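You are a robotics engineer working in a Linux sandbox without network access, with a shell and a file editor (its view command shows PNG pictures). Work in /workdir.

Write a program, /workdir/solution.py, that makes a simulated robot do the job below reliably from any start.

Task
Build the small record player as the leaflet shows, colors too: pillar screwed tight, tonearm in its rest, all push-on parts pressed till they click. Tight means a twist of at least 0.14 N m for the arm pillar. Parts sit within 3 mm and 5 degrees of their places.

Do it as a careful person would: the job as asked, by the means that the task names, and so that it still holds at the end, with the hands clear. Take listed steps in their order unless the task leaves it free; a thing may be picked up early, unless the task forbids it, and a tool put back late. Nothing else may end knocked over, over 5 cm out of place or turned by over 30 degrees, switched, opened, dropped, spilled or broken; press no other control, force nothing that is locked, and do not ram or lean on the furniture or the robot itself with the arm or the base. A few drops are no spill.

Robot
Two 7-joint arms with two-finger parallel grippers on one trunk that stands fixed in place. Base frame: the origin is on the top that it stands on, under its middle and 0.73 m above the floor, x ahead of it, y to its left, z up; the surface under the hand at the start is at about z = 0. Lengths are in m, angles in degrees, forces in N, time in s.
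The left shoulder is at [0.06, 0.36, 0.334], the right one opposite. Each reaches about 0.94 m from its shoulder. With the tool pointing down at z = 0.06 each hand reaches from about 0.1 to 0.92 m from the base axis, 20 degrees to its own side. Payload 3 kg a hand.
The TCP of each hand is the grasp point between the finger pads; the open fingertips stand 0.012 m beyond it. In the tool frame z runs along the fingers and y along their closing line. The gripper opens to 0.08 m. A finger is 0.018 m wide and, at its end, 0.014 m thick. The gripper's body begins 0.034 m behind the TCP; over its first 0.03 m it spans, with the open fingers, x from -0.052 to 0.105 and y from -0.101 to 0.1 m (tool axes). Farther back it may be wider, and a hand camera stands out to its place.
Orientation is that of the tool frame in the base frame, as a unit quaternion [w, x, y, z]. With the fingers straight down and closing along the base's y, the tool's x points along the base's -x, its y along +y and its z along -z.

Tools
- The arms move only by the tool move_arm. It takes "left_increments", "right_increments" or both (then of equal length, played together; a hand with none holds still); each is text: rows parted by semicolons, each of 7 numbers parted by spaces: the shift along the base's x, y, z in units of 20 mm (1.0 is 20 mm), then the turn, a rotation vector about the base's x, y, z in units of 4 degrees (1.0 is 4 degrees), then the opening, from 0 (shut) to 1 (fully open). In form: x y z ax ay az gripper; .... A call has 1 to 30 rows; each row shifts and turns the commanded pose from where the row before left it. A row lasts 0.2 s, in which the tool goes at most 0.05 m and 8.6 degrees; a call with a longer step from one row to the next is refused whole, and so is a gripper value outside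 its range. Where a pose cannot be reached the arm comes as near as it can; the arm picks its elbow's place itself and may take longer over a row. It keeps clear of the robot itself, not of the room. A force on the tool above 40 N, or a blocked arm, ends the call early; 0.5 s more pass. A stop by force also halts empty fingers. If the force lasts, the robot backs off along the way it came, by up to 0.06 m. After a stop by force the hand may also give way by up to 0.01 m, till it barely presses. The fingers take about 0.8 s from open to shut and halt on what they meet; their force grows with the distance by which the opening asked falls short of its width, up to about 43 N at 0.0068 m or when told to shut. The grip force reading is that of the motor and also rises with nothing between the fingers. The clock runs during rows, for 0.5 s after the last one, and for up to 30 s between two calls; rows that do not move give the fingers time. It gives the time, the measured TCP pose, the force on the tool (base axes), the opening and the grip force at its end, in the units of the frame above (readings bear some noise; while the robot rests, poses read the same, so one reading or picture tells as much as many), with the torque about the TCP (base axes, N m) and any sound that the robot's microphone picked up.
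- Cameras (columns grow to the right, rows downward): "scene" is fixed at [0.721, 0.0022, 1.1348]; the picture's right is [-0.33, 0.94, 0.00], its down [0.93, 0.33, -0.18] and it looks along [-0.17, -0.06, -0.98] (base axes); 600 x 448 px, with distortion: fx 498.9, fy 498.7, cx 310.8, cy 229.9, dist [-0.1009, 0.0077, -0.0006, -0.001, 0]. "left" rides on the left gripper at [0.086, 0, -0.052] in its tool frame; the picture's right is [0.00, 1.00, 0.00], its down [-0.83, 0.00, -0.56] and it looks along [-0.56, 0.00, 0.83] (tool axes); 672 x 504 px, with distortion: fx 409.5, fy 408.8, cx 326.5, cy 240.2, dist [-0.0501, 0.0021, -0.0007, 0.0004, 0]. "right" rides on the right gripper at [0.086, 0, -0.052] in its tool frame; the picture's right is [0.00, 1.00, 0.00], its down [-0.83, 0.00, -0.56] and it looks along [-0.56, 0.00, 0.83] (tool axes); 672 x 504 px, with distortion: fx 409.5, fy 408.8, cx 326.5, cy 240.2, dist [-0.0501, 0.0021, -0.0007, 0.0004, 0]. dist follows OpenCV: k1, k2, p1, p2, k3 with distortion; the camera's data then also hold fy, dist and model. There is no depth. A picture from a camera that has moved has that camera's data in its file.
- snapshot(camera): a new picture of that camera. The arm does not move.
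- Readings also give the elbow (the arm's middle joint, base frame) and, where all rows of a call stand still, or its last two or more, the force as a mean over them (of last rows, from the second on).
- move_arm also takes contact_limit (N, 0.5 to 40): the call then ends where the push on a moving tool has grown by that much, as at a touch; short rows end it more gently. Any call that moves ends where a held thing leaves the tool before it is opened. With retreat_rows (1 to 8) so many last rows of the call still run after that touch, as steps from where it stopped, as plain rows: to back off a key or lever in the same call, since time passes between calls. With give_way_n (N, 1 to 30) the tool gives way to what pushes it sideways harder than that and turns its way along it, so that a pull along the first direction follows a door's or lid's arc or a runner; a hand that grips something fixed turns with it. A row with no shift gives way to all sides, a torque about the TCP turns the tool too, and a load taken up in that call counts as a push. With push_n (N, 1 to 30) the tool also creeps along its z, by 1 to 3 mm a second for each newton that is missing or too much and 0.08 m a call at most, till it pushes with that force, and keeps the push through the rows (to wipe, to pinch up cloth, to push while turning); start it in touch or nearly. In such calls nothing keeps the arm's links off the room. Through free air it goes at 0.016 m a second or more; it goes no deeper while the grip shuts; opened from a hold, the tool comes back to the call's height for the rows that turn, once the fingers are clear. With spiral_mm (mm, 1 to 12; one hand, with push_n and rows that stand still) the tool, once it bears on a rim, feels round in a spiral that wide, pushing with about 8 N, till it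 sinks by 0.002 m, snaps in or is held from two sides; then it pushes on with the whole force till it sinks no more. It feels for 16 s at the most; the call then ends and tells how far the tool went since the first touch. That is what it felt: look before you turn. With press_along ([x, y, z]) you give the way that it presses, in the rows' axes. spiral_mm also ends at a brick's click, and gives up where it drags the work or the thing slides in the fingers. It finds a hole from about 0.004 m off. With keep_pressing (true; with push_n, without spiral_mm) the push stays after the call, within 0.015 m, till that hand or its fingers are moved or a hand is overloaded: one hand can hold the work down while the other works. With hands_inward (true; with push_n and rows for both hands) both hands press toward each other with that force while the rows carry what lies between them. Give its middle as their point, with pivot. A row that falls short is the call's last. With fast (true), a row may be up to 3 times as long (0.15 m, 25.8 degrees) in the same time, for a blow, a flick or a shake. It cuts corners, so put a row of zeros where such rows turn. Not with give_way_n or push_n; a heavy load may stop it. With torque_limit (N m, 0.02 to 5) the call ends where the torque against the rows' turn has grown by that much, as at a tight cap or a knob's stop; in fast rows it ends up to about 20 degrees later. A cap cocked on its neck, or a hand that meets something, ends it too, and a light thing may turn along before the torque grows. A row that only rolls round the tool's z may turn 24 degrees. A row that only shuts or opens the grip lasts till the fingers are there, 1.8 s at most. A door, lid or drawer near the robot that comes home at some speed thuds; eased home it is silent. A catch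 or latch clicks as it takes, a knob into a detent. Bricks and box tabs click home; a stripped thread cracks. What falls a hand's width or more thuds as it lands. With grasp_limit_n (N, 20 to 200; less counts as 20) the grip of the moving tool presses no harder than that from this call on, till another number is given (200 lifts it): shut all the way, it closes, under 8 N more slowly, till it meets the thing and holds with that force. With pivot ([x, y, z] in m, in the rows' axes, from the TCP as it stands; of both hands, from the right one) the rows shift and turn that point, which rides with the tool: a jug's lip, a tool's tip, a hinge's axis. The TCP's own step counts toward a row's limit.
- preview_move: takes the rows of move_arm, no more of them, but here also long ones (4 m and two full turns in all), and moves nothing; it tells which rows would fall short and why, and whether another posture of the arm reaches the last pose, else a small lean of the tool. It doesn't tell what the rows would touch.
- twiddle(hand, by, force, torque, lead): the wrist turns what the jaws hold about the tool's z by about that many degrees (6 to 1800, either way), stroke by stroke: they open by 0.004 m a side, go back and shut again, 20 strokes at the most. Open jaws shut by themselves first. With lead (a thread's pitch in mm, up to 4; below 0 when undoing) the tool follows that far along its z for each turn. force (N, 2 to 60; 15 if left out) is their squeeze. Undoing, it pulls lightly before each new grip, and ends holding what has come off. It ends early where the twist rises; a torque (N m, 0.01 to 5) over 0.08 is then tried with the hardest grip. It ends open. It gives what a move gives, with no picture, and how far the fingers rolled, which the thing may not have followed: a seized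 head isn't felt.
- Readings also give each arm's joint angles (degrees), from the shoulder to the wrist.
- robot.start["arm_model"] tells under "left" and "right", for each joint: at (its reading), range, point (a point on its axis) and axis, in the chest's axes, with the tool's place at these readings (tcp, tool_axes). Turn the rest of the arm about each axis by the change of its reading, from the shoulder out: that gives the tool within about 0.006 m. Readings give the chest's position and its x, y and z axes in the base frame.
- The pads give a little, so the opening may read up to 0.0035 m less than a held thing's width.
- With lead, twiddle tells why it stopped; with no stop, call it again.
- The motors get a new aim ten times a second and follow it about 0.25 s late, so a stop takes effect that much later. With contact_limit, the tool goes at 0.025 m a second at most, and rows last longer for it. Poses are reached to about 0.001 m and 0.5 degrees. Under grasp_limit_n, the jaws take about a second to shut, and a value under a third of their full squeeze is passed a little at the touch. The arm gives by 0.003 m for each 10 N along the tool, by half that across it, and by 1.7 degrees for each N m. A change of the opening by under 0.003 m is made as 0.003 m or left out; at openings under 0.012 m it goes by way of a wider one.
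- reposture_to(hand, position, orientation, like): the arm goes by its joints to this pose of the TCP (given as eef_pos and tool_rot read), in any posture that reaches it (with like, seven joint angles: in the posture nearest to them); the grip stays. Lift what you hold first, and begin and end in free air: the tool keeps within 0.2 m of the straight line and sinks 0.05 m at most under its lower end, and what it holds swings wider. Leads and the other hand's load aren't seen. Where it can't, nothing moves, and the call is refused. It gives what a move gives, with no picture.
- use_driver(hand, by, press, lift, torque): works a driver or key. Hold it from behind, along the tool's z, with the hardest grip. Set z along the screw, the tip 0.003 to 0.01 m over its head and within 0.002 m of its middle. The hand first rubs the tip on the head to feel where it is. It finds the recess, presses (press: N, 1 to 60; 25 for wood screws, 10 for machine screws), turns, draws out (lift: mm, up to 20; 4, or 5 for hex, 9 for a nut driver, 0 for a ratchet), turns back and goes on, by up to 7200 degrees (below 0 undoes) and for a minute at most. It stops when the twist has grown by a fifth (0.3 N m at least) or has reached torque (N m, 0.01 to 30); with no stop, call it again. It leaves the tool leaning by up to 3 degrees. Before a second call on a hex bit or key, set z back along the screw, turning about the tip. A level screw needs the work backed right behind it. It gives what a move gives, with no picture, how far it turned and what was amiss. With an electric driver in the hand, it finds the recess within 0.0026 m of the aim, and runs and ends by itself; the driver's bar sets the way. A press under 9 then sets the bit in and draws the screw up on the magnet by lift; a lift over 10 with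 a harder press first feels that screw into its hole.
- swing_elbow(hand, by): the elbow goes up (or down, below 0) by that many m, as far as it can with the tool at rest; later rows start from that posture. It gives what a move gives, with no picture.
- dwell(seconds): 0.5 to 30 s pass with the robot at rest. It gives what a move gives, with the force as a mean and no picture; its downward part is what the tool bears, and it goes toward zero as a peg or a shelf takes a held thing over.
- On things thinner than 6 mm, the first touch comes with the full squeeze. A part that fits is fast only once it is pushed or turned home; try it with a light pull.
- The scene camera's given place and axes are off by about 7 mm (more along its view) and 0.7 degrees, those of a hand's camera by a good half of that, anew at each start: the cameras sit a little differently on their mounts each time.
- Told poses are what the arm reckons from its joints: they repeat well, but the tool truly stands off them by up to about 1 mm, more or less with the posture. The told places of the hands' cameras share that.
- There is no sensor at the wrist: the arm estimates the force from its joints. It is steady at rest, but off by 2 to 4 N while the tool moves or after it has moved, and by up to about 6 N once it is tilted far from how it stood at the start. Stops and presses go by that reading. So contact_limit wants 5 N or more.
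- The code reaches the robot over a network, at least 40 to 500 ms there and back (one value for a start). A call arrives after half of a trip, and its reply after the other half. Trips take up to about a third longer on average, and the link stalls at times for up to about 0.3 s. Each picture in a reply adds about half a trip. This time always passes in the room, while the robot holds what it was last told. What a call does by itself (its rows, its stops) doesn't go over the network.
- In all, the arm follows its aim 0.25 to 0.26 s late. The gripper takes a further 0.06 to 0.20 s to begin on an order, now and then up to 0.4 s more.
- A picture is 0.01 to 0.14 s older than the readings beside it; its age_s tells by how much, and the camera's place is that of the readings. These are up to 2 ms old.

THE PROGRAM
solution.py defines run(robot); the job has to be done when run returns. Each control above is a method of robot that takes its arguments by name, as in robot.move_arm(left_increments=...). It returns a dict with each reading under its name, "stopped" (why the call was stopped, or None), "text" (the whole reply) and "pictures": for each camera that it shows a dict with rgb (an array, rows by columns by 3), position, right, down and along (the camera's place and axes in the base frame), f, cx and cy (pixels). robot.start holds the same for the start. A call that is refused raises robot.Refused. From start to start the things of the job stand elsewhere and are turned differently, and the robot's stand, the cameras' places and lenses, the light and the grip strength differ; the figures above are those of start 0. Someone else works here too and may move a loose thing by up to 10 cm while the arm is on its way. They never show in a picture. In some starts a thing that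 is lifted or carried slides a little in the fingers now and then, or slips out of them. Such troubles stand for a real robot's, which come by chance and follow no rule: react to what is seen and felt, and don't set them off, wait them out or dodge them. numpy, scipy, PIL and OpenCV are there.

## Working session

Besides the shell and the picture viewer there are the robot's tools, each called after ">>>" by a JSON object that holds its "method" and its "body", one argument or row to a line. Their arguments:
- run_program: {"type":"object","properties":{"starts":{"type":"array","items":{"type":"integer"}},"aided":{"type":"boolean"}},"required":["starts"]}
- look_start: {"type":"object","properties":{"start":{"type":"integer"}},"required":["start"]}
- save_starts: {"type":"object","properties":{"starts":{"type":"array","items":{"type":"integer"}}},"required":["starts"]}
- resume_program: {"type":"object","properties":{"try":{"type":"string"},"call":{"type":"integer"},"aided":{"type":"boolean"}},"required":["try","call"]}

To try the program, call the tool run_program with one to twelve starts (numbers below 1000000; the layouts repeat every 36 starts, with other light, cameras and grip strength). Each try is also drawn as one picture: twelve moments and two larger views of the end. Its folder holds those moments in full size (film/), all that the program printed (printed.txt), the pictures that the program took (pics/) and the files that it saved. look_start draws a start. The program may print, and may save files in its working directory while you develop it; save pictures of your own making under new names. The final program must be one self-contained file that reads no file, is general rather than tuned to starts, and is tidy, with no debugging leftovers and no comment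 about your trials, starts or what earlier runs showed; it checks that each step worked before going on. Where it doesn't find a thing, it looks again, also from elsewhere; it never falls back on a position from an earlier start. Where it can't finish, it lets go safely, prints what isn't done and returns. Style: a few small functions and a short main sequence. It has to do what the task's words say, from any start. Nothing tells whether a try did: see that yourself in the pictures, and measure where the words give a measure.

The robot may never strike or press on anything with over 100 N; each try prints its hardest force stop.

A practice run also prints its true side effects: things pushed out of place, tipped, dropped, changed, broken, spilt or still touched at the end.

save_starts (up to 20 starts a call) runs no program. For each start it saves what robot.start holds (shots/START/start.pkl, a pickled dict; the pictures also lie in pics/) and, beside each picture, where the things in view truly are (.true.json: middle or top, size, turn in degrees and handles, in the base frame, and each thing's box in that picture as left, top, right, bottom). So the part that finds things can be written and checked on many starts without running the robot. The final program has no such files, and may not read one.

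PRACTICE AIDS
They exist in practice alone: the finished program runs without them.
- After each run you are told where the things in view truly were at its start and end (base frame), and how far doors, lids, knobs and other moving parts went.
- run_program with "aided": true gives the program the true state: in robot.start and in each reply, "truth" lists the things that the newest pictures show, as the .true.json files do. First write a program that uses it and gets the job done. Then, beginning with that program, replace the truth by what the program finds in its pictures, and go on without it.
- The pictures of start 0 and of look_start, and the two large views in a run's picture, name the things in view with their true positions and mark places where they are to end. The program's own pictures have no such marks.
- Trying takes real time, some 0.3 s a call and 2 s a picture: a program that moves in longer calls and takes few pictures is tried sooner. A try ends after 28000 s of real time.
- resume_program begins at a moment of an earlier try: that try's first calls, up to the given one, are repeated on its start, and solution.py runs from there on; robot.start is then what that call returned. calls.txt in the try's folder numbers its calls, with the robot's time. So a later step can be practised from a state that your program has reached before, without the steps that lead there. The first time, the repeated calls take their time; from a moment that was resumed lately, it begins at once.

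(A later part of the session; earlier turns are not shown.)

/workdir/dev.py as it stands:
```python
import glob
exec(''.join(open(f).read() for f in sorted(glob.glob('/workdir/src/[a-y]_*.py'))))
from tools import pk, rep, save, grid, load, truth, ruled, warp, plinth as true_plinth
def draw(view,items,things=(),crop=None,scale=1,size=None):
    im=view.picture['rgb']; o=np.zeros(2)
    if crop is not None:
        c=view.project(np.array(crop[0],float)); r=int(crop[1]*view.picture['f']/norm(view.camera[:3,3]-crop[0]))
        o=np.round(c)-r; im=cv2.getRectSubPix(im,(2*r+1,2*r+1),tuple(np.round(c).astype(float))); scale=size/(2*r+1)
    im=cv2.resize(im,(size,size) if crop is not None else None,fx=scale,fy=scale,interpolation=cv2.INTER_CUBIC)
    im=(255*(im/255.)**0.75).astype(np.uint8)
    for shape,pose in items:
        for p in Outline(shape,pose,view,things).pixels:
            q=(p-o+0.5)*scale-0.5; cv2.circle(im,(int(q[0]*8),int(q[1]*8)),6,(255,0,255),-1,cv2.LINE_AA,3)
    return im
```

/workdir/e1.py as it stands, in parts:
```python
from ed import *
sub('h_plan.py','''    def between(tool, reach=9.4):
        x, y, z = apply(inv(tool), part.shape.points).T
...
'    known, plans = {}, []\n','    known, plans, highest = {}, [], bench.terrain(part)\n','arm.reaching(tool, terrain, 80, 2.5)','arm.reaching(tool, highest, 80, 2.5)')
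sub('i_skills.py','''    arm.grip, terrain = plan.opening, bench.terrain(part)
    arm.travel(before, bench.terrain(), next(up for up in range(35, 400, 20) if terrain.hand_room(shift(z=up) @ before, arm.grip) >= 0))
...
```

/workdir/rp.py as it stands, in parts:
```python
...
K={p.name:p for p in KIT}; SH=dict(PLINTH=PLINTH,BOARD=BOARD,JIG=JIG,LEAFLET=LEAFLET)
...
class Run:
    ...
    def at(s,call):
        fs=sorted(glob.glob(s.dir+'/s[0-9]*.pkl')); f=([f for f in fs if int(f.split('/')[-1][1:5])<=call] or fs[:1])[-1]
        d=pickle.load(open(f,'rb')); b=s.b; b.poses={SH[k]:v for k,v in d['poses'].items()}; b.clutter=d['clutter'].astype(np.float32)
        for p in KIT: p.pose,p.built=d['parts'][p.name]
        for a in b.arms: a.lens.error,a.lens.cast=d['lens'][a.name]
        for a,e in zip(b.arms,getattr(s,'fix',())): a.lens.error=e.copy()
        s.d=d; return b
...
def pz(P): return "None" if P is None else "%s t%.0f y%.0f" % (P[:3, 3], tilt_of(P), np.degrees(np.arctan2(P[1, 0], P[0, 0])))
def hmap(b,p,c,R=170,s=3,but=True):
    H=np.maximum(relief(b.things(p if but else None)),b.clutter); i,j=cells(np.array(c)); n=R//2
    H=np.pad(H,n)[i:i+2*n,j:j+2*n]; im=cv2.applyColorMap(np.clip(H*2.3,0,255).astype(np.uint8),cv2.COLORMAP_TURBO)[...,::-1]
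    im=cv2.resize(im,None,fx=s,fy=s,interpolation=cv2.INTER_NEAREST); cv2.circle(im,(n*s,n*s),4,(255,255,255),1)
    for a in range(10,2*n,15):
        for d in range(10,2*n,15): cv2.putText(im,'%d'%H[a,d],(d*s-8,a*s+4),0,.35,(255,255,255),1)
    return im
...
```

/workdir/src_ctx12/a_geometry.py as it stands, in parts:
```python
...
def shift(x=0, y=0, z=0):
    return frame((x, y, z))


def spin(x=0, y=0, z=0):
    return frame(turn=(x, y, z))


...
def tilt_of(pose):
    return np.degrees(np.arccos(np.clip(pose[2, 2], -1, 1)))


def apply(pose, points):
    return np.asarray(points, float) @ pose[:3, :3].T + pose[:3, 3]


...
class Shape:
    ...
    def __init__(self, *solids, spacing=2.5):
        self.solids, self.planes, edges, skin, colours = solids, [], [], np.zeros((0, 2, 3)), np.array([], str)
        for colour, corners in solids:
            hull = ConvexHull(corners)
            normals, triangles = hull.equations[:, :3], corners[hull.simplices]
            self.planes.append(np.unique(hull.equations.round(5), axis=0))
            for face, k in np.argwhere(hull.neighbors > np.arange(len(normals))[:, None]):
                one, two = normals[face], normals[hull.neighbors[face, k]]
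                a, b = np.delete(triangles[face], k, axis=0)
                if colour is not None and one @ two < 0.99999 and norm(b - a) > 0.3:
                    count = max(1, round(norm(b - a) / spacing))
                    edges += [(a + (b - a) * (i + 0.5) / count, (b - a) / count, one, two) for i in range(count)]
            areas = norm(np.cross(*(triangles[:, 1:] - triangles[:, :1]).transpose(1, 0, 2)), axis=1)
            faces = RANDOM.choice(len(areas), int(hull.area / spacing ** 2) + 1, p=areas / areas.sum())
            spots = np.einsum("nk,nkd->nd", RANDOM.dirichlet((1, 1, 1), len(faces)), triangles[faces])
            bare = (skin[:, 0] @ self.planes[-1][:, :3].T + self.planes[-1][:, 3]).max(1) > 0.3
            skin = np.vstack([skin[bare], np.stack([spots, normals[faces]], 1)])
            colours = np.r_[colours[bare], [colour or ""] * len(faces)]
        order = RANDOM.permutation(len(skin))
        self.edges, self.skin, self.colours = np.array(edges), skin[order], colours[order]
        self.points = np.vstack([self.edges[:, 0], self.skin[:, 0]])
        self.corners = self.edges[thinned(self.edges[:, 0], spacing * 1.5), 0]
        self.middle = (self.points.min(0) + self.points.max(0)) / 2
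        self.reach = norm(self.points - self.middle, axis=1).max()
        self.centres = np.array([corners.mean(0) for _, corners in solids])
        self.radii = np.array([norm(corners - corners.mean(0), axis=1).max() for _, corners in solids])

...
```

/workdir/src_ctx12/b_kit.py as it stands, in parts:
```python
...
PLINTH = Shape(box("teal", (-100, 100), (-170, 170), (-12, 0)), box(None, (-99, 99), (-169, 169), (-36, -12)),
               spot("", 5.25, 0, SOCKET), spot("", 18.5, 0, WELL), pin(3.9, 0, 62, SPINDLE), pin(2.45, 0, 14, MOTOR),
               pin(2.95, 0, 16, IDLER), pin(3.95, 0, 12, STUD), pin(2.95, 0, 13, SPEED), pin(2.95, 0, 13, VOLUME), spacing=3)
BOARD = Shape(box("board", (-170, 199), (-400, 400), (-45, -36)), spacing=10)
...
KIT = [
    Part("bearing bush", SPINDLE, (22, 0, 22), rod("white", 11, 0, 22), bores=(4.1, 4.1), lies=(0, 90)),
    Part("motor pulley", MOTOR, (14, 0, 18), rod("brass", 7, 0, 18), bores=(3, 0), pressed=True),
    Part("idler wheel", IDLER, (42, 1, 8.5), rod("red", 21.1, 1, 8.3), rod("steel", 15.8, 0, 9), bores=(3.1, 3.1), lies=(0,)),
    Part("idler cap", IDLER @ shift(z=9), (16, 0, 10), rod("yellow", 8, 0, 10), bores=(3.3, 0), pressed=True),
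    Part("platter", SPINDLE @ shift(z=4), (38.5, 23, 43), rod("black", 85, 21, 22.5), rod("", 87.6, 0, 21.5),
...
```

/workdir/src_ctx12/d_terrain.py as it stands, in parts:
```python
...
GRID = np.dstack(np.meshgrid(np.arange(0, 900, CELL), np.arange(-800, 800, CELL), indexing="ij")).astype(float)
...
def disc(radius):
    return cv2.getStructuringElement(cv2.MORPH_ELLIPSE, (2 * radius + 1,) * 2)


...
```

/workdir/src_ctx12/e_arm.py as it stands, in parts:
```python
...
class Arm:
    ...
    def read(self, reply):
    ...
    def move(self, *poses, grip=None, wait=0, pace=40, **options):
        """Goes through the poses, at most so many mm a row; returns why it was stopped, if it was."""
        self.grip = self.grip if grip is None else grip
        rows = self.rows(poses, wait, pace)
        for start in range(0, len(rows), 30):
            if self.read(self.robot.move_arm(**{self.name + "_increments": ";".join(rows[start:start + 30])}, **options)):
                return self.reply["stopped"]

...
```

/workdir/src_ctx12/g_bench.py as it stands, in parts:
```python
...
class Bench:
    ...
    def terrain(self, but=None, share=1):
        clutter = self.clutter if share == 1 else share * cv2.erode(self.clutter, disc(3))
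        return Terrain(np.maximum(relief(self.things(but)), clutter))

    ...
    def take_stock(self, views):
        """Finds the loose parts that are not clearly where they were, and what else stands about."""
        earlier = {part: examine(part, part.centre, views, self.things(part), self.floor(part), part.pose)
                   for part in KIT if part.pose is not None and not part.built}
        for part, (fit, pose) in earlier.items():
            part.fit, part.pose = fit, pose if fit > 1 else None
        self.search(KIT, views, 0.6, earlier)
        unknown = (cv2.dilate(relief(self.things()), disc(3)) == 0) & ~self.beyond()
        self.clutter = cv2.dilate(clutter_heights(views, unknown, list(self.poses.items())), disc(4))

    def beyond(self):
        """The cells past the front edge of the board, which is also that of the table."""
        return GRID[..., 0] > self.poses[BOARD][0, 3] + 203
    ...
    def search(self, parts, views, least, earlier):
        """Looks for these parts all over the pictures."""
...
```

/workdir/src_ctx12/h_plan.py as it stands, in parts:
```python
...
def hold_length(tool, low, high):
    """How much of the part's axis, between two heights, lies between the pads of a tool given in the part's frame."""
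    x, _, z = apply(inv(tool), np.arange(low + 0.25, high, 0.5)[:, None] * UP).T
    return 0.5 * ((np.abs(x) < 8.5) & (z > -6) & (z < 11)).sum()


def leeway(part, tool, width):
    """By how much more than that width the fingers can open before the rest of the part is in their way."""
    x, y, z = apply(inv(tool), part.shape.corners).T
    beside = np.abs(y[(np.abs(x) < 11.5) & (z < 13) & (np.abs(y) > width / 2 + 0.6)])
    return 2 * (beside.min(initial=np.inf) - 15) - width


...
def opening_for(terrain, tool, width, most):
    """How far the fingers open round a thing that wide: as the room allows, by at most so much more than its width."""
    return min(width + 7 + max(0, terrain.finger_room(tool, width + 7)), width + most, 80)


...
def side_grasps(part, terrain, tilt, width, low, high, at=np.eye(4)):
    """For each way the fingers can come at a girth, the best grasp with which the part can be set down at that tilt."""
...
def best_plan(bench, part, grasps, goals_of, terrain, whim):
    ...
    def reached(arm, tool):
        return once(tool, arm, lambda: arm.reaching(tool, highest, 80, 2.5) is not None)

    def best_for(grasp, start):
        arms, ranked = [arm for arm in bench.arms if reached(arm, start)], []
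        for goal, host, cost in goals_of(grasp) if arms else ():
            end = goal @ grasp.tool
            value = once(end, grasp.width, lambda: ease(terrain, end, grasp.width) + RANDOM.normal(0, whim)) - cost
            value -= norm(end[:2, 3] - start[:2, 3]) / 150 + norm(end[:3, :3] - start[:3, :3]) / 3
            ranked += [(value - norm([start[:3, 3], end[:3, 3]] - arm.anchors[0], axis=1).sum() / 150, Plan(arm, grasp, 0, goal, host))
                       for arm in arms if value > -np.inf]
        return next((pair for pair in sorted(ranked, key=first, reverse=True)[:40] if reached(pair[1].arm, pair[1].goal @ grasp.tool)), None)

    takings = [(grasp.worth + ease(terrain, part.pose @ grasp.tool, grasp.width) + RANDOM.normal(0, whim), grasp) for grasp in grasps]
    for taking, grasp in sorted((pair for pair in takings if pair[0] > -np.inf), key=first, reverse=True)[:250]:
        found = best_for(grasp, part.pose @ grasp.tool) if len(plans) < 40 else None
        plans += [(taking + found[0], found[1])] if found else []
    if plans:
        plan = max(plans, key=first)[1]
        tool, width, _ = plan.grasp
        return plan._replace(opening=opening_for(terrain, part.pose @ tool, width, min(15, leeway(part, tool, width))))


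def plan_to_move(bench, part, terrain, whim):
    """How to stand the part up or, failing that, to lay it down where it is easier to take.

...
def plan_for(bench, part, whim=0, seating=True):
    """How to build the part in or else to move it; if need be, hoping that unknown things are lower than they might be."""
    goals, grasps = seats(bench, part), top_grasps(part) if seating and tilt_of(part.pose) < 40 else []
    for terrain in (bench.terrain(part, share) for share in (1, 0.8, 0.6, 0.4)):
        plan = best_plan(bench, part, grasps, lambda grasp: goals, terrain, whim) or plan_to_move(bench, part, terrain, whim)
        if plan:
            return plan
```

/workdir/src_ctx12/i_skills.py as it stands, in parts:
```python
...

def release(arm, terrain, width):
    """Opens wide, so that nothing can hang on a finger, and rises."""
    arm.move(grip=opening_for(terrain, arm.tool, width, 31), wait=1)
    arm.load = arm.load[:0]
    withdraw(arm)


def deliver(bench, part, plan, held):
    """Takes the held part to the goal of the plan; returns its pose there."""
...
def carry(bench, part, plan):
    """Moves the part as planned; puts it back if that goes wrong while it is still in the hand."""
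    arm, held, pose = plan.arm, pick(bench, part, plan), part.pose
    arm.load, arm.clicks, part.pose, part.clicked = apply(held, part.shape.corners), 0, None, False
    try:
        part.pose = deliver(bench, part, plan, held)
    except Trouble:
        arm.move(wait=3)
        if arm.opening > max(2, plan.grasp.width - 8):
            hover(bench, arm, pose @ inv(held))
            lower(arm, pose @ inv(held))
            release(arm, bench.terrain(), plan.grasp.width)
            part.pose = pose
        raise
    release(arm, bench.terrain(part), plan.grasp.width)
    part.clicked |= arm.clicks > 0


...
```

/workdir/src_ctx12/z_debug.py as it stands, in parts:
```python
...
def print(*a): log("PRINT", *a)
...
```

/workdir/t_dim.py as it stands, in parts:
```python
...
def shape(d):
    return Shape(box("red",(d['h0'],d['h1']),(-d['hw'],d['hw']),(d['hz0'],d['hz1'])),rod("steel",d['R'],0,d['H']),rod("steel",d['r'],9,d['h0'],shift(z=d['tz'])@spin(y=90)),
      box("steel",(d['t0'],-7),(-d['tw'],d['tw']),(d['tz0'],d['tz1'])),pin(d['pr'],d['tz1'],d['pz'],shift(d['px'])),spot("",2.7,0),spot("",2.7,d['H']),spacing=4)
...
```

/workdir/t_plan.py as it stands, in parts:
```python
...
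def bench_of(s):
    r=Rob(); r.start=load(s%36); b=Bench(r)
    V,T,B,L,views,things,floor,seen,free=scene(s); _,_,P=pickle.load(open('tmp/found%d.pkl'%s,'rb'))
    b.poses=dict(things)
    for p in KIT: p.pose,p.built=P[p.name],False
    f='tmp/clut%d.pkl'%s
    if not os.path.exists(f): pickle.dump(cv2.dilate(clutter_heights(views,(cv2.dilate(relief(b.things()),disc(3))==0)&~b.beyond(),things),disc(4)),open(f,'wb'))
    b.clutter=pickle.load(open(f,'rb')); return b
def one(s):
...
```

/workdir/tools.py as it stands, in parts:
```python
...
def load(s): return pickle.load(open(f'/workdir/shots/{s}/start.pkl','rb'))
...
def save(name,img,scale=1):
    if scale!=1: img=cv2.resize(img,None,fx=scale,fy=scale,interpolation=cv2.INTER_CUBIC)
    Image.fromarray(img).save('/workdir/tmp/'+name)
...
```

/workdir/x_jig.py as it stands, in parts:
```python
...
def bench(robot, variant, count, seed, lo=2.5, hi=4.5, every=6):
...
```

View /workdir/tmp/c.png

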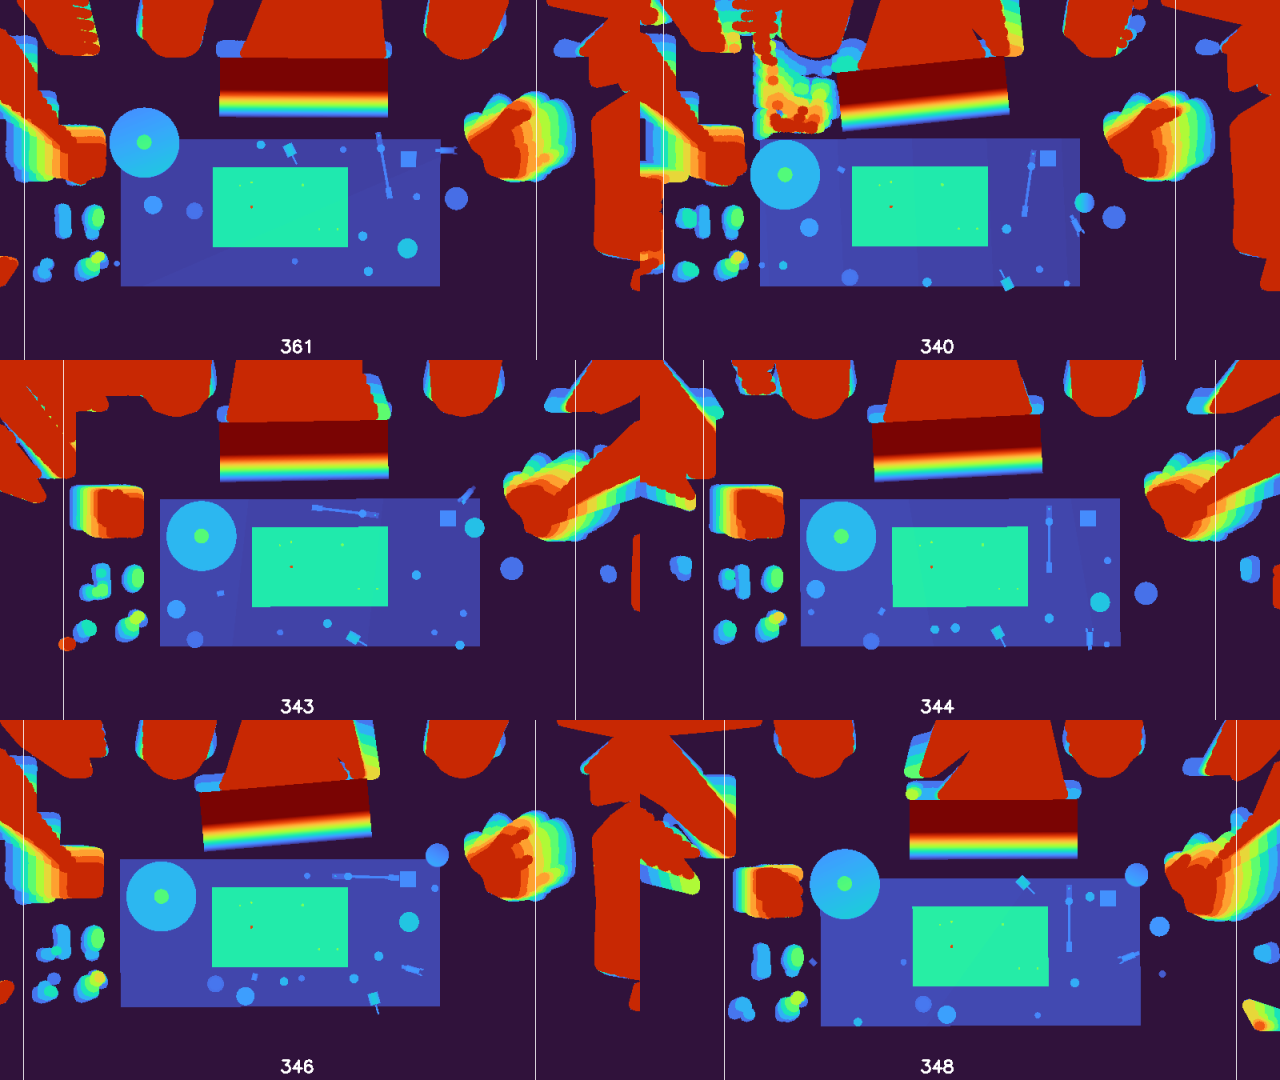

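```bash
cd /workdir; export OMP_NUM_THREADS=1 OPENBLAS_NUM_THREADS=1; python - <<'E'
def sub(f,a,b):
    s=open('src/'+f).read(); assert s.count(a)==1,(f,a,s.count(a)); open('src/'+f,'w').write(s.replace(a,b))
sub('a_geometry.py','''        self.middle = (self.points''','''        self.extremes = np.vstack([self.corners, *(corners for _, corners in solids)])
        self.middle = (self.points''')
sub('h_plan.py','''    x, y, z = apply(inv(tool), part.shape.corners).T
    beside''','''    x, y, z = apply(inv(tool), part.shape.extremes).T
    beside''')
sub('h_plan.py','(np.abs(x) < 11.5) & (z < 13) & (np.abs(y) > width / 2 + 0.6)])','(np.abs(x) < 12.5) & (z < 13) & (np.abs(y) > width / 2 + 0.6)])')
sub('h_plan.py','- 15) - width','- 15.5) - width')
sub('h_plan.py','''        return next((pair for pair in sorted(ranked, key=first, reverse=True)[:40] if reached(pair[1].arm, pair[1].goal @ grasp.tool)), None)''',
'''        ranked.sort(key=first, reverse=True)
        return next((pair for pair in ranked[:35] + ranked[35:210:5] if reached(pair[1].arm, pair[1].goal @ grasp.tool)), None)''')
sub('i_skills.py','''def release(arm, terrain, width):
    """Opens wide, so that nothing can hang on a finger, and rises."""
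    arm.move(grip=opening_for(terrain, arm.tool, width, 31), wait=1)''','''def release(arm, terrain, width, most=31):
    """Opens wide, so that nothing can hang on a finger, and rises."""
    arm.move(grip=opening_for(terrain, arm.tool, width, min(most, 31)), wait=1)''')
sub('i_skills.py','''    try:
        part.pose = deliver(bench, part, plan, held)
    except Trouble:
        arm.move(wait=3)
        if arm.opening > max(2, plan.grasp.width - 8):''','''    tool, width, _ = plan.grasp
    try:
        part.pose = deliver(bench, part, plan, held)
    except Trouble:
        arm.move(wait=3)
        if arm.opening > max(2, width - 8):''')
sub('i_skills.py','release(arm, bench.terrain(), plan.grasp.width)','release(arm, bench.terrain(), width, leeway(part, tool, width))')
sub('i_skills.py','release(arm, bench.terrain(part), plan.grasp.width)','release(arm, bench.terrain(part), width, leeway(part, tool, width))')
sub('g_bench.py','''        """Finds the loose parts that are not clearly where they were, and what else stands about."""''',
'''        """Finds the loose parts that are not clearly where they were, and what else stands about; far off, that may be tall."""''')
sub('g_bench.py','''list(self.poses.items())), disc(4))
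''','''list(self.poses.items())), disc(4))
        offsets = GRID - self.poses[BOARD][:2, 3]
        self.clutter[(offsets[..., 0] < -250) & (np.abs(offsets[..., 1]) > 600) & (self.clutter > 110)] = 270
''')
E
python - <<'E'
from rp import *
import re
p=K['arm rest']; r=Run('036_start340')
n=int(re.search(r'==== arm rest #(\d+)',open(r.dir+'/log.txt').read())[1]); b=r.at(n+15); P=p.pose
T=np.array([(x,y,z) for x in(-4.8,4.8) for y in(-9.5,9.5) for z in (46,56)],float)
for roll in (0,10,20,45,90):
    p.pose=shift(*P[:3,3])@spin(z=119)@spin(y=90)@spin(z=roll)
    ter=b.terrain(p); G=side_grasps(p,ter,0,*p.girths[0]); d={}
    for g in G:
        x,y,z=apply(inv(g.tool),T).T; m=np.abs(y)>7
        d.setdefault(round(180-tilt_of(g.tool)),[]).append((g.tool[2,3],np.abs(x[m]).min(initial=99),hold_length(g.tool,14,45)))
    print(roll,' '.join('%d:n%d z%.0f x%.1f h%.0f'%(k,len(v),max(a[0] for a in v),min(a[1] for a in v),min(a[2] for a in v)) for k,v in sorted(d.items())))
E
```

```text
0 36:n20 z31 x10.6 h8 42:n28 z31 x11.9 h7 48:n28 z31 x11.8 h7 54:n28 z31 x11.9 h7 60:n28 z30 x12.1 h7 66:n24 z30 x11.8 h8 72:n28 z28 x13.6 h8 78:n28 z27 x15.7 h8
10 36:n20 z31 x10.5 h8 42:n28 z31 x11.8 h7 48:n28 z31 x11.7 h7 54:n28 z31 x11.8 h7 60:n28 z30 x12.1 h7 66:n26 z30 x11.8 h8 72:n28 z28 x13.6 h8 78:n28 z27 x15.7 h8
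20 36:n20 z31 x10.2 h8 42:n28 z31 x11.6 h7 48:n28 z31 x11.5 h7 54:n28 z31 x11.6 h7 60:n28 z30 x11.9 h7 66:n26 z30 x11.7 h8 72:n28 z28 x13.5 h8 78:n28 z27 x15.6 h8
45 36:n24 z31 x10.4 h8 42:n28 z31 x11.7 h7 48:n28 z31 x11.6 h7 54:n28 z31 x11.7 h7 60:n28 z30 x12.0 h7 66:n26 z30 x11.7 h8 72:n28 z28 x13.5 h8 78:n28 z27 x15.6 h8
90 36:n28 z31 x10.3 h8 42:n28 z31 x11.7 h7 48:n28 z31 x11.6 h7 54:n28 z31 x11.7 h7 60:n28 z30 x12.0 h7 66:n28 z30 x11.7 h8 72:n28 z28 x13.5 h8 78:n28 z27 x15.6 h8
```

```bash
cd /workdir; export OMP_NUM_THREADS=1 OPENBLAS_NUM_THREADS=1; python - <<'E'
s=open('t_plan.py').read()
s=s.replace("b.clutter=pickle.load(open(f,'rb')); return b","b.clutter=pickle.load(open(f,'rb')); o=GRID-b.poses[BOARD][:2,3]; b.clutter[(o[...,0]<-250)&(np.abs(o[...,1])>600)&(b.clutter>110)]=270; return b")
open('t_plan.py','w').write(s)
E
timeout 570 python t_plan.py > tmp/plan13.txt 2>&1; cut -c1-200 tmp/plan13.txt
```

```text
36 28s  [pulley 90: r|14>64 r2,12 w4] [cap 0: r|24>24 r0,22 w4] [rest 89: l_5>6 r4,22 w-1 l|48>42 r6,6 w5] [pillar 89: r|36>54 r22,22 w5]
37 37s  [pulley 162: r_9>78 r0,2 w3 r|12>77 r0,12 w4] [platter 3: r|27>30 r22,22 w9] [rest 109: l_16>18 r2,12 w8 l|36>54 r12,12 w7] [pillar 89: l|20>64 r2,12 w5]
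38 26s  [pulley 89: r|17>71 r2,12 w6] [rest 90: l_12>12 r2,12 w-2 l|41>47 r12,12 w7] [pillar 90: l|14>77 r2,2 w8] [speaker 61: r|25>48 r2,12 w4]
39 37s  [pulley 89: r|11>77 r0,6 w7] [rest 87: NONE] [pillar 89: l|20>77 r0,12 w5] [counterweight 0: l|29>29 r4,12 w4] [knob 0: l|18>18 r22,22 w5]
40 47s  [pulley 89: r|11>77 r12,6 w7] [cap 164: rv21>6 r-4,22 w3 l_24>65 r22,12 w1 l|36>41 r2,12 w3] [rest 89: l|47>41 r2,2 w5] [pillar 89: l|41>48 r12,12 w8]
41 31s  [pulley 89: r|14>77 r22,2 w3] [rest 90: l_14>12 r0,12 w5 l|25>66 r22,12 w5] [pillar 90: l|34>59 r2,22 w5] [speaker 61: l|23>42 r22,22 w6]
42 31s  [pulley 89: r|47>42 r2,12 w5] [rest 89: l|29>60 r12,6 w7] [pillar 89: l|29>59 r12,6 w8] [grille 11: l|20>11 r22,22 w7]
43 29s  [pulley 90: r|36>41 r2,12 w4] [rest 90: l_9>5 r6,12 w6 l|36>54 r12,12 w7] [pillar 89: l|44>48 r4,22 w4]
44 33s  [pulley 89: r_19>0 r0,22 w-4 l|36>54 r22,12 w5] [rest 90: l_14>12 r8,8 w-2 l|42>48 r12,12 w7] [pillar 89: l|25>65 r6,22 w5] [cap 0: l|17>18 r14,22 w6]
45 34s  [pulley 89: r_24>24 r12,12 w5 r|36>54 r12,22 w5] [rest 89: l|47>42 r2,2 w5] [pillar 90: l|14>77 r2,6 w8] [grille 11: l|11>11 r22,22 w7]
46 27s  [pulley 90: r|12>77 r6,6 w7] [rest 90: l_19>19 r4,12 w-3 l|36>54 r12,6 w7] [pillar 89: l|30>59 r6,22 w5]
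47 26s  [pulley 89: l|53>36 r2,22 w5] [rest 90: l_0>0 r22,12 w8 l|36>54 r12,12 w7] [pillar 89: l|36>54 r2,6 w8]
48 46s  [bush 20: r|21>41 r12,22 w8] [pulley 89: r_14>11 r2,22 w4 r|36>54 r22,22 w5] [rest 87: l_20>2 r-4,22 w-9 l|30>59 r2,6 w8] [pillar 90: l|30>59 r12,22 w5] [speaker 0: l|42>41 r12,22 w5]
49 52s  [pulley 90: r_18>18 r-4,22 w2 r|36>54 r22,22 w5] [rest 90: l|30>60 r2,6 w7] [pillar 89: l|41>48 r12,12 w8] [tonearm 0: r|11>11 r22,22 w7] [knob 89: l|53>36 r2,0 w4] [grille 11: l|28>35 r12,22 
51 21s  [pulley 90: r|30>59 r6,12 w5] [rest 89: l|29>59 r2,6 w7] [pillar 89: l|25>53 r2,2 w7]
50 38s  [bush 21: r|26>48 r12,22 w8] [pulley 90: r|48>42 r6,12 w4] [rest 89: l_0>0 r8,22 w-7 l|53>35 r6,12 w5] [pillar 89: l|50>42 r2,12 w4] [speaker 0: l|24>24 r22,22 w6]
52 26s  [pulley 89: l|11>77 r0,2 w3] [rest 90: l|30>59 r6,6 w7] [pillar 90: l|42>48 r6,6 w8] [tonearm 0: r|6>6 r4,22 w7]
53 26s  [pulley 90: r|30>59 r12,22 w3] [rest 90: l_24>24 r2,2 w4 l|42>48 r12,12 w7] [pillar 90: l|42>48 r6,6 w8]
55 18s  [pulley 90: r|12>77 r12,6 w7] [rest 70: l|26>47 r2,12 w7] [pillar 89: l|36>54 r22,22 w5] [tonearm 0: l=0>0 r0,8 w2]
54 38s  [pulley 89: r_19>0 r2,22 w-4 r|54>36 r22,22 w5] [rest 90: l|48>42 r2,2 w5] [pillar 89: l|23>66 r2,2 w5] [counterweight 90: l_14>12 r2,22 w6 l|36>54 r22,12 w4] [grille 13: l|16>18 r22,22 w7]
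56 18s  [pulley 90: r|12>77 r0,6 w7] [rest 89: l|23>66 r0,2 w5] [pillar 90: l|36>54 r22,22 w5]
57 30s  [pulley 89: r|11>77 r12,2 w7] [rest 74: l|16>59 r6,6 w5] [pillar 90: l|14>77 r2,2 w5] [tonearm 0: r|18>18 r6,22 w2] [speaker 27: l|26>54 r6,12 w4]
58 37s  [pulley 90: l|14>77 r0,0 w3] [rest 90: l|30>59 r6,6 w7] [pillar 90: l|30>59 r12,12 w8] [tonearm 0: l|6>6 r4,22 w6] [cap 0: r|30>29 r12,22 w4] [grille 11: l|18>30 r22,22 w7]
59 25s  [pulley 90: r|18>71 r12,12 w6] [rest 90: l|24>65 r12,0 w8] [pillar 89: l|25>66 r6,2 w4] [grille 11: l|12>18 r22,22 w8]
60 23s  [pulley 90: r|8>77 r-2,12 w5] [rest 90: l|48>41 r6,2 w5] [pillar 89: l|25>65 r6,12 w4]
61 17s  [pulley 89: r|29>59 r6,22 w5] [rest 89: l|48>42 r0,2 w5] [pillar 90: l|42>48 r2,6 w8]
62 33s  [pulley 90: r_19>0 r-2,14 w-2 r|48>42 r14,12 w5] [rest 89: l_5>5 r4,22 w3 l|30>60 r2,6 w7] [pillar 90: l|36>54 r6,22 w4]
63 43s  [pulley 90: r_11>11 r4,22 w7 r|30>59 r22,22 w5] [cap 36: r|20>54 r8,12 w3] [rest 90: l_19>20 r4,12 w-4 l|36>53 r12,12 w7] [pillar 90: r|12>77 r6,2 w5] [tonearm 0: l|17>18 r12,22 w3]
64 23s  [pulley 89: r_0>0 r2,14 w-4 l|48>42 r14,12 w5] [rest 89: l|29>59 r2,6 w7] [pillar 89: r|36>54 r6,22 w3]
65 21s  [pulley 90: l|12>77 r0,6 w7] [cap 32: r|41>72 r0,6 w2] [rest 71: l|18>53 r8,12 w7] [pillar 89: l|29>53 r2,6 w4]
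66 24s  [pulley 90: l|18>71 r2,6 w6] [rest 86: l_2>6 r0,8 w-1 l|36>53 r12,6 w8] [pillar 89: l|25>65 r6,22 w4]
69 19s  [pulley 89: r|23>65 r0,6 w5] [rest 87: l|45>41 r0,6 w5] [pillar 89: r|14>77 r22,2 w5]
68 31s  [pulley 89: r|23>65 r8,12 w5] [rest 86: l|45>41 r-4,4 w5] [pillar 89: l|23>65 r12,6 w8]
71 29s  [pulley 34: r|12>24 r0,22 w5] [rest 90: l|31>60 r2,6 w5] [pillar 89: l|29>59 r6,22 w5] [grille 0: l|29>29 r12,22 w8]
70 40s  [pulley 89: r|47>42 r2,12 w5] [platter 0: r|30>29 r22,22 w9] [weight 16: r|13>29 r8,22 w8] [rest 90: l_23>24 r12,12 w8 l|48>41 r6,2 w5] [pillar 90: r|30>59 r6,12 w6]
```

```bash
cd /workdir; export OMP_NUM_THREADS=1 OPENBLAS_NUM_THREADS=1; cat > t_39.py <<'E'
from t_plan import *
import rp,dev
b=bench_of(39); p=KIT[6]
for q in KIT[:6]: q.built=True; q.pose=b.poses[PLINTH]@q.seat
print(rp.pz(p.pose))
save('tmp/h.png',rp.hmap(b,p,p.centre,R=130,s=4,but=False)) if 0 else cv2.imwrite('tmp/h.png',rp.hmap(b,p,p.centre,R=130,s=4,but=False)[...,::-1])
new=dev.fits_hand
def old(part,tool,width):
    x,y,z=apply(inv(tool),part.shape.corners).T
    return z.min()>-31 and not ((np.abs(x)<11.5)&(z<13)&(np.abs(y)>width/2+0.6)).any()
for f in (old,new):
    dev.fits_hand=f
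    for whim in (0,1):
        pl=plan_for(b,p,whim)
        if pl:
            x,y,z=apply(inv(pl.grasp.tool),p.shape.extremes).T; m=(np.abs(x)<12.5)&(z<13)&(np.abs(y)>pl.grasp.width/2+.6)
            print(pl.grasp.tool.round(2),pl.grasp.width,pl.grasp.worth,np.c_[x,y,z][m].round(1))
        else: print(None)
for o in KIT[7:]:
    d=norm(o.centre-p.centre)-o.shape.reach
    if d<90: print(o.name,d)
E
python t_39.py; grep -h -A4 "==== arm rest" runs/0*_start{147,219,255}/log.txt | grep -E "locate|plan_for" | cut -c1-170
```

```text
[332.08 337.31   6.92] t87 y-3
[[-0.94 -0.   -0.33 -2.76]
 [ 0.33  0.05 -0.94  7.36]
 [ 0.02 -1.   -0.04 28.08]
 [ 0.    0.    0.    1.  ]] 55.766891851168666 -8.633365502547905 [[-12.2 -28.7  12.2]
 [-11.6 -28.6  10.4]]
[[-0.94 -0.   -0.33 -2.76]
 [ 0.33  0.05 -0.94  7.36]
 [ 0.02 -1.   -0.04 28.08]
 [ 0.    0.    0.    1.  ]] 55.766891851168666 -8.633365502547905 [[-12.2 -28.7  12.2]
 [-11.6 -28.6  10.4]]
None
None
counterweight 59.905513682414735
orange knob 51.7378594385231
locate fit 1.14 [331.5 338.3   7. ] t87 y-3 TRUE d[-0.2 -0.3  0.7] t87 y88.0 (4s)
plan_for right step lean 0>3 room 14,22 worth -1.7 grasp [-0.2 13.2 51.5] goal [ 446.3 -221.5   18.7] t90 y-0 (7s)
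locate fit 1.06 [331.  337.4   7.2] t87 y-2 TRUE d[0.1 0.5 0.4] t87 y88.0 (3s)
plan_for left step lean 20>3 room 6,22 worth -8.6 grasp [-2.7  7.4 28.1] goal [596.5 377.5  20. ] t90 y-0 (4s)
locate fit 1.04 [330.8 338.3   7.1] t87 y-2 TRUE d[ 0.3 -0.3  0.6] t87 y88.0 (3s)
plan_for left step lean 20>3 room 6,22 worth -8.6 grasp [-2.7  7.4 28.1] goal [660.  374.3  19.5] t90 y-30 (4s)
```

View /workdir/tmp/h.png

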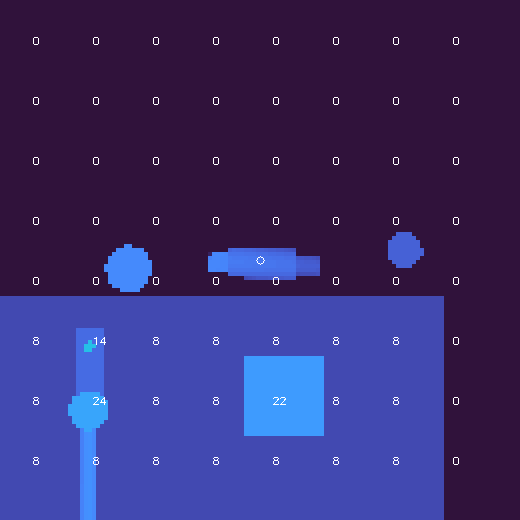

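```bash
cd /workdir; export OMP_NUM_THREADS=1 OPENBLAS_NUM_THREADS=1; sed -i 's|(np.abs(y) > width / 2 + 0.6)\])|(np.abs(y) > width / 2 + 1)])|' src/h_plan.py; grep -n "width / 2 + 1" src/h_plan.py; (python t_plan.py 39 66 | cut -c1-160) ; timeout 500 python t_side.py; cat x_dropper.py
```

```text
19:    beside = np.abs(y[(np.abs(x) < 12.5) & (z < 13) & (np.abs(y) > width / 2 + 1)])
66 23s  [pulley 90: l|24>65 r0,12 w3] [rest 86: l_2>6 r0,8 w-1 l|36>53 r12,6 w8] [pillar 89: l|25>65 r6,22 w4]
39 30s  [pulley 89: r|14>77 r0,2 w3] [rest 87: l_20>2 r6,22 w-9 l|30>59 r2,6 w7] [pillar 89: l|20>77 r0,12 w5] [counterweight 0: l|29>29 r4,22 w4] [knob 0: l|12
340 upright 1.23 t0 7s | r 0>0 w7/22 t90 8s; r 30>60 w6/13 t0 2s; | r 21>12 w6/15 t90 8s; r 61>30 w6/13 t0 3s; |
343 upright 1.24 t0 7s | r 0>0 w16/31 t90 6s; r 54>36 w6/13 t0 2s; | r 0>0 w6/13 t90 5s; r 54>36 w6/13 t0 2s; |
344 upright 1.35 t0 0s | r 30>60 w6/13 t0 2s; | l 36>54 w6/13 t0 2s; |
345 upright 1.32 t0 0s | r 24>24 w6/13 t90 4s; r 36>54 w6/13 t0 2s; | r 0>0 w6/13 t90 4s; r 54>36 w6/13 t0 2s; |
346 upright 1.25 t0 8s | r 14>12 w6/14 t90 7s; r 54>36 w6/13 t0 3s; | r 12>12 w6/13 t90 8s; r 18>18 w6/13 t90 6s; r 54>36 w6/13 t0 2s; |
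347 upright 1.38 t0 0s | l 30>60 w6/13 t0 2s; | l 0>0 w7/22 t90 5s; r 0>0 w6/13 t90 6s; r 6>6 w6/13 t90 5s; |
348 upright 1.30 t0 0s | l 0>0 w6/13 t90 6s; l 54>36 w6/13 t0 2s; | l 0>0 w16/31 t90 7s; l 30>60 w6/13 t0 2s; |
349 upright 0.31 t84 6s | r 12>12 w6/13 t90 6s; r 18>18 w6/13 t90 6s; r 12>12 w6/13 t90 6s; | r 0>0 w16/31 t90 6s; r 24>24 w6/13 t90 6s; r 54>36 w6/13 t0 2s; |
351 upright 1.30 t0 0s | r 0>0 w6/13 t90 8s; r 54>36 w6/13 t0 2s; | r 0>0 w6/13 t90 7s; r 54>36 w6/13 t0 2s; |
_swing, _carry = Arm.swing, carry
DROPS, DONE = np.random.default_rng(int(time.time() * 1000) % 100000), set()
def swing(arm, start, end, pose):
    if len(arm.load) and STATE.get("drop"):
        STATE["drop"] = False
        f = DROPS.uniform(0, 0.9); mid = start + f * (end - start)
        if f > 0.25: _swing(arm, start, mid, arm.chain(mid)[0])
        else: f = 0
        nxt = arm.chain(start + (f + 0.1) * (end - start))[0]
        arm.move(nxt, grip=arm.opening + 10, pace=15, wait=2); arm.move(grip=0, wait=1)
        log("DROPPED at", arm.tool[:3, 3], "opening", arm.opening)
        return "DROPPED"
    return _swing(arm, start, end, pose)
Arm.swing = swing
def carry(bench, part, plan):
    STATE["drop"] = part.name not in DONE and DROPS.random() < {"tonearm": 1, "platter": 0.4}.get(part.name, 0.22)
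    if STATE["drop"]: DONE.add(part.name)
    return _carry(bench, part, plan)
```

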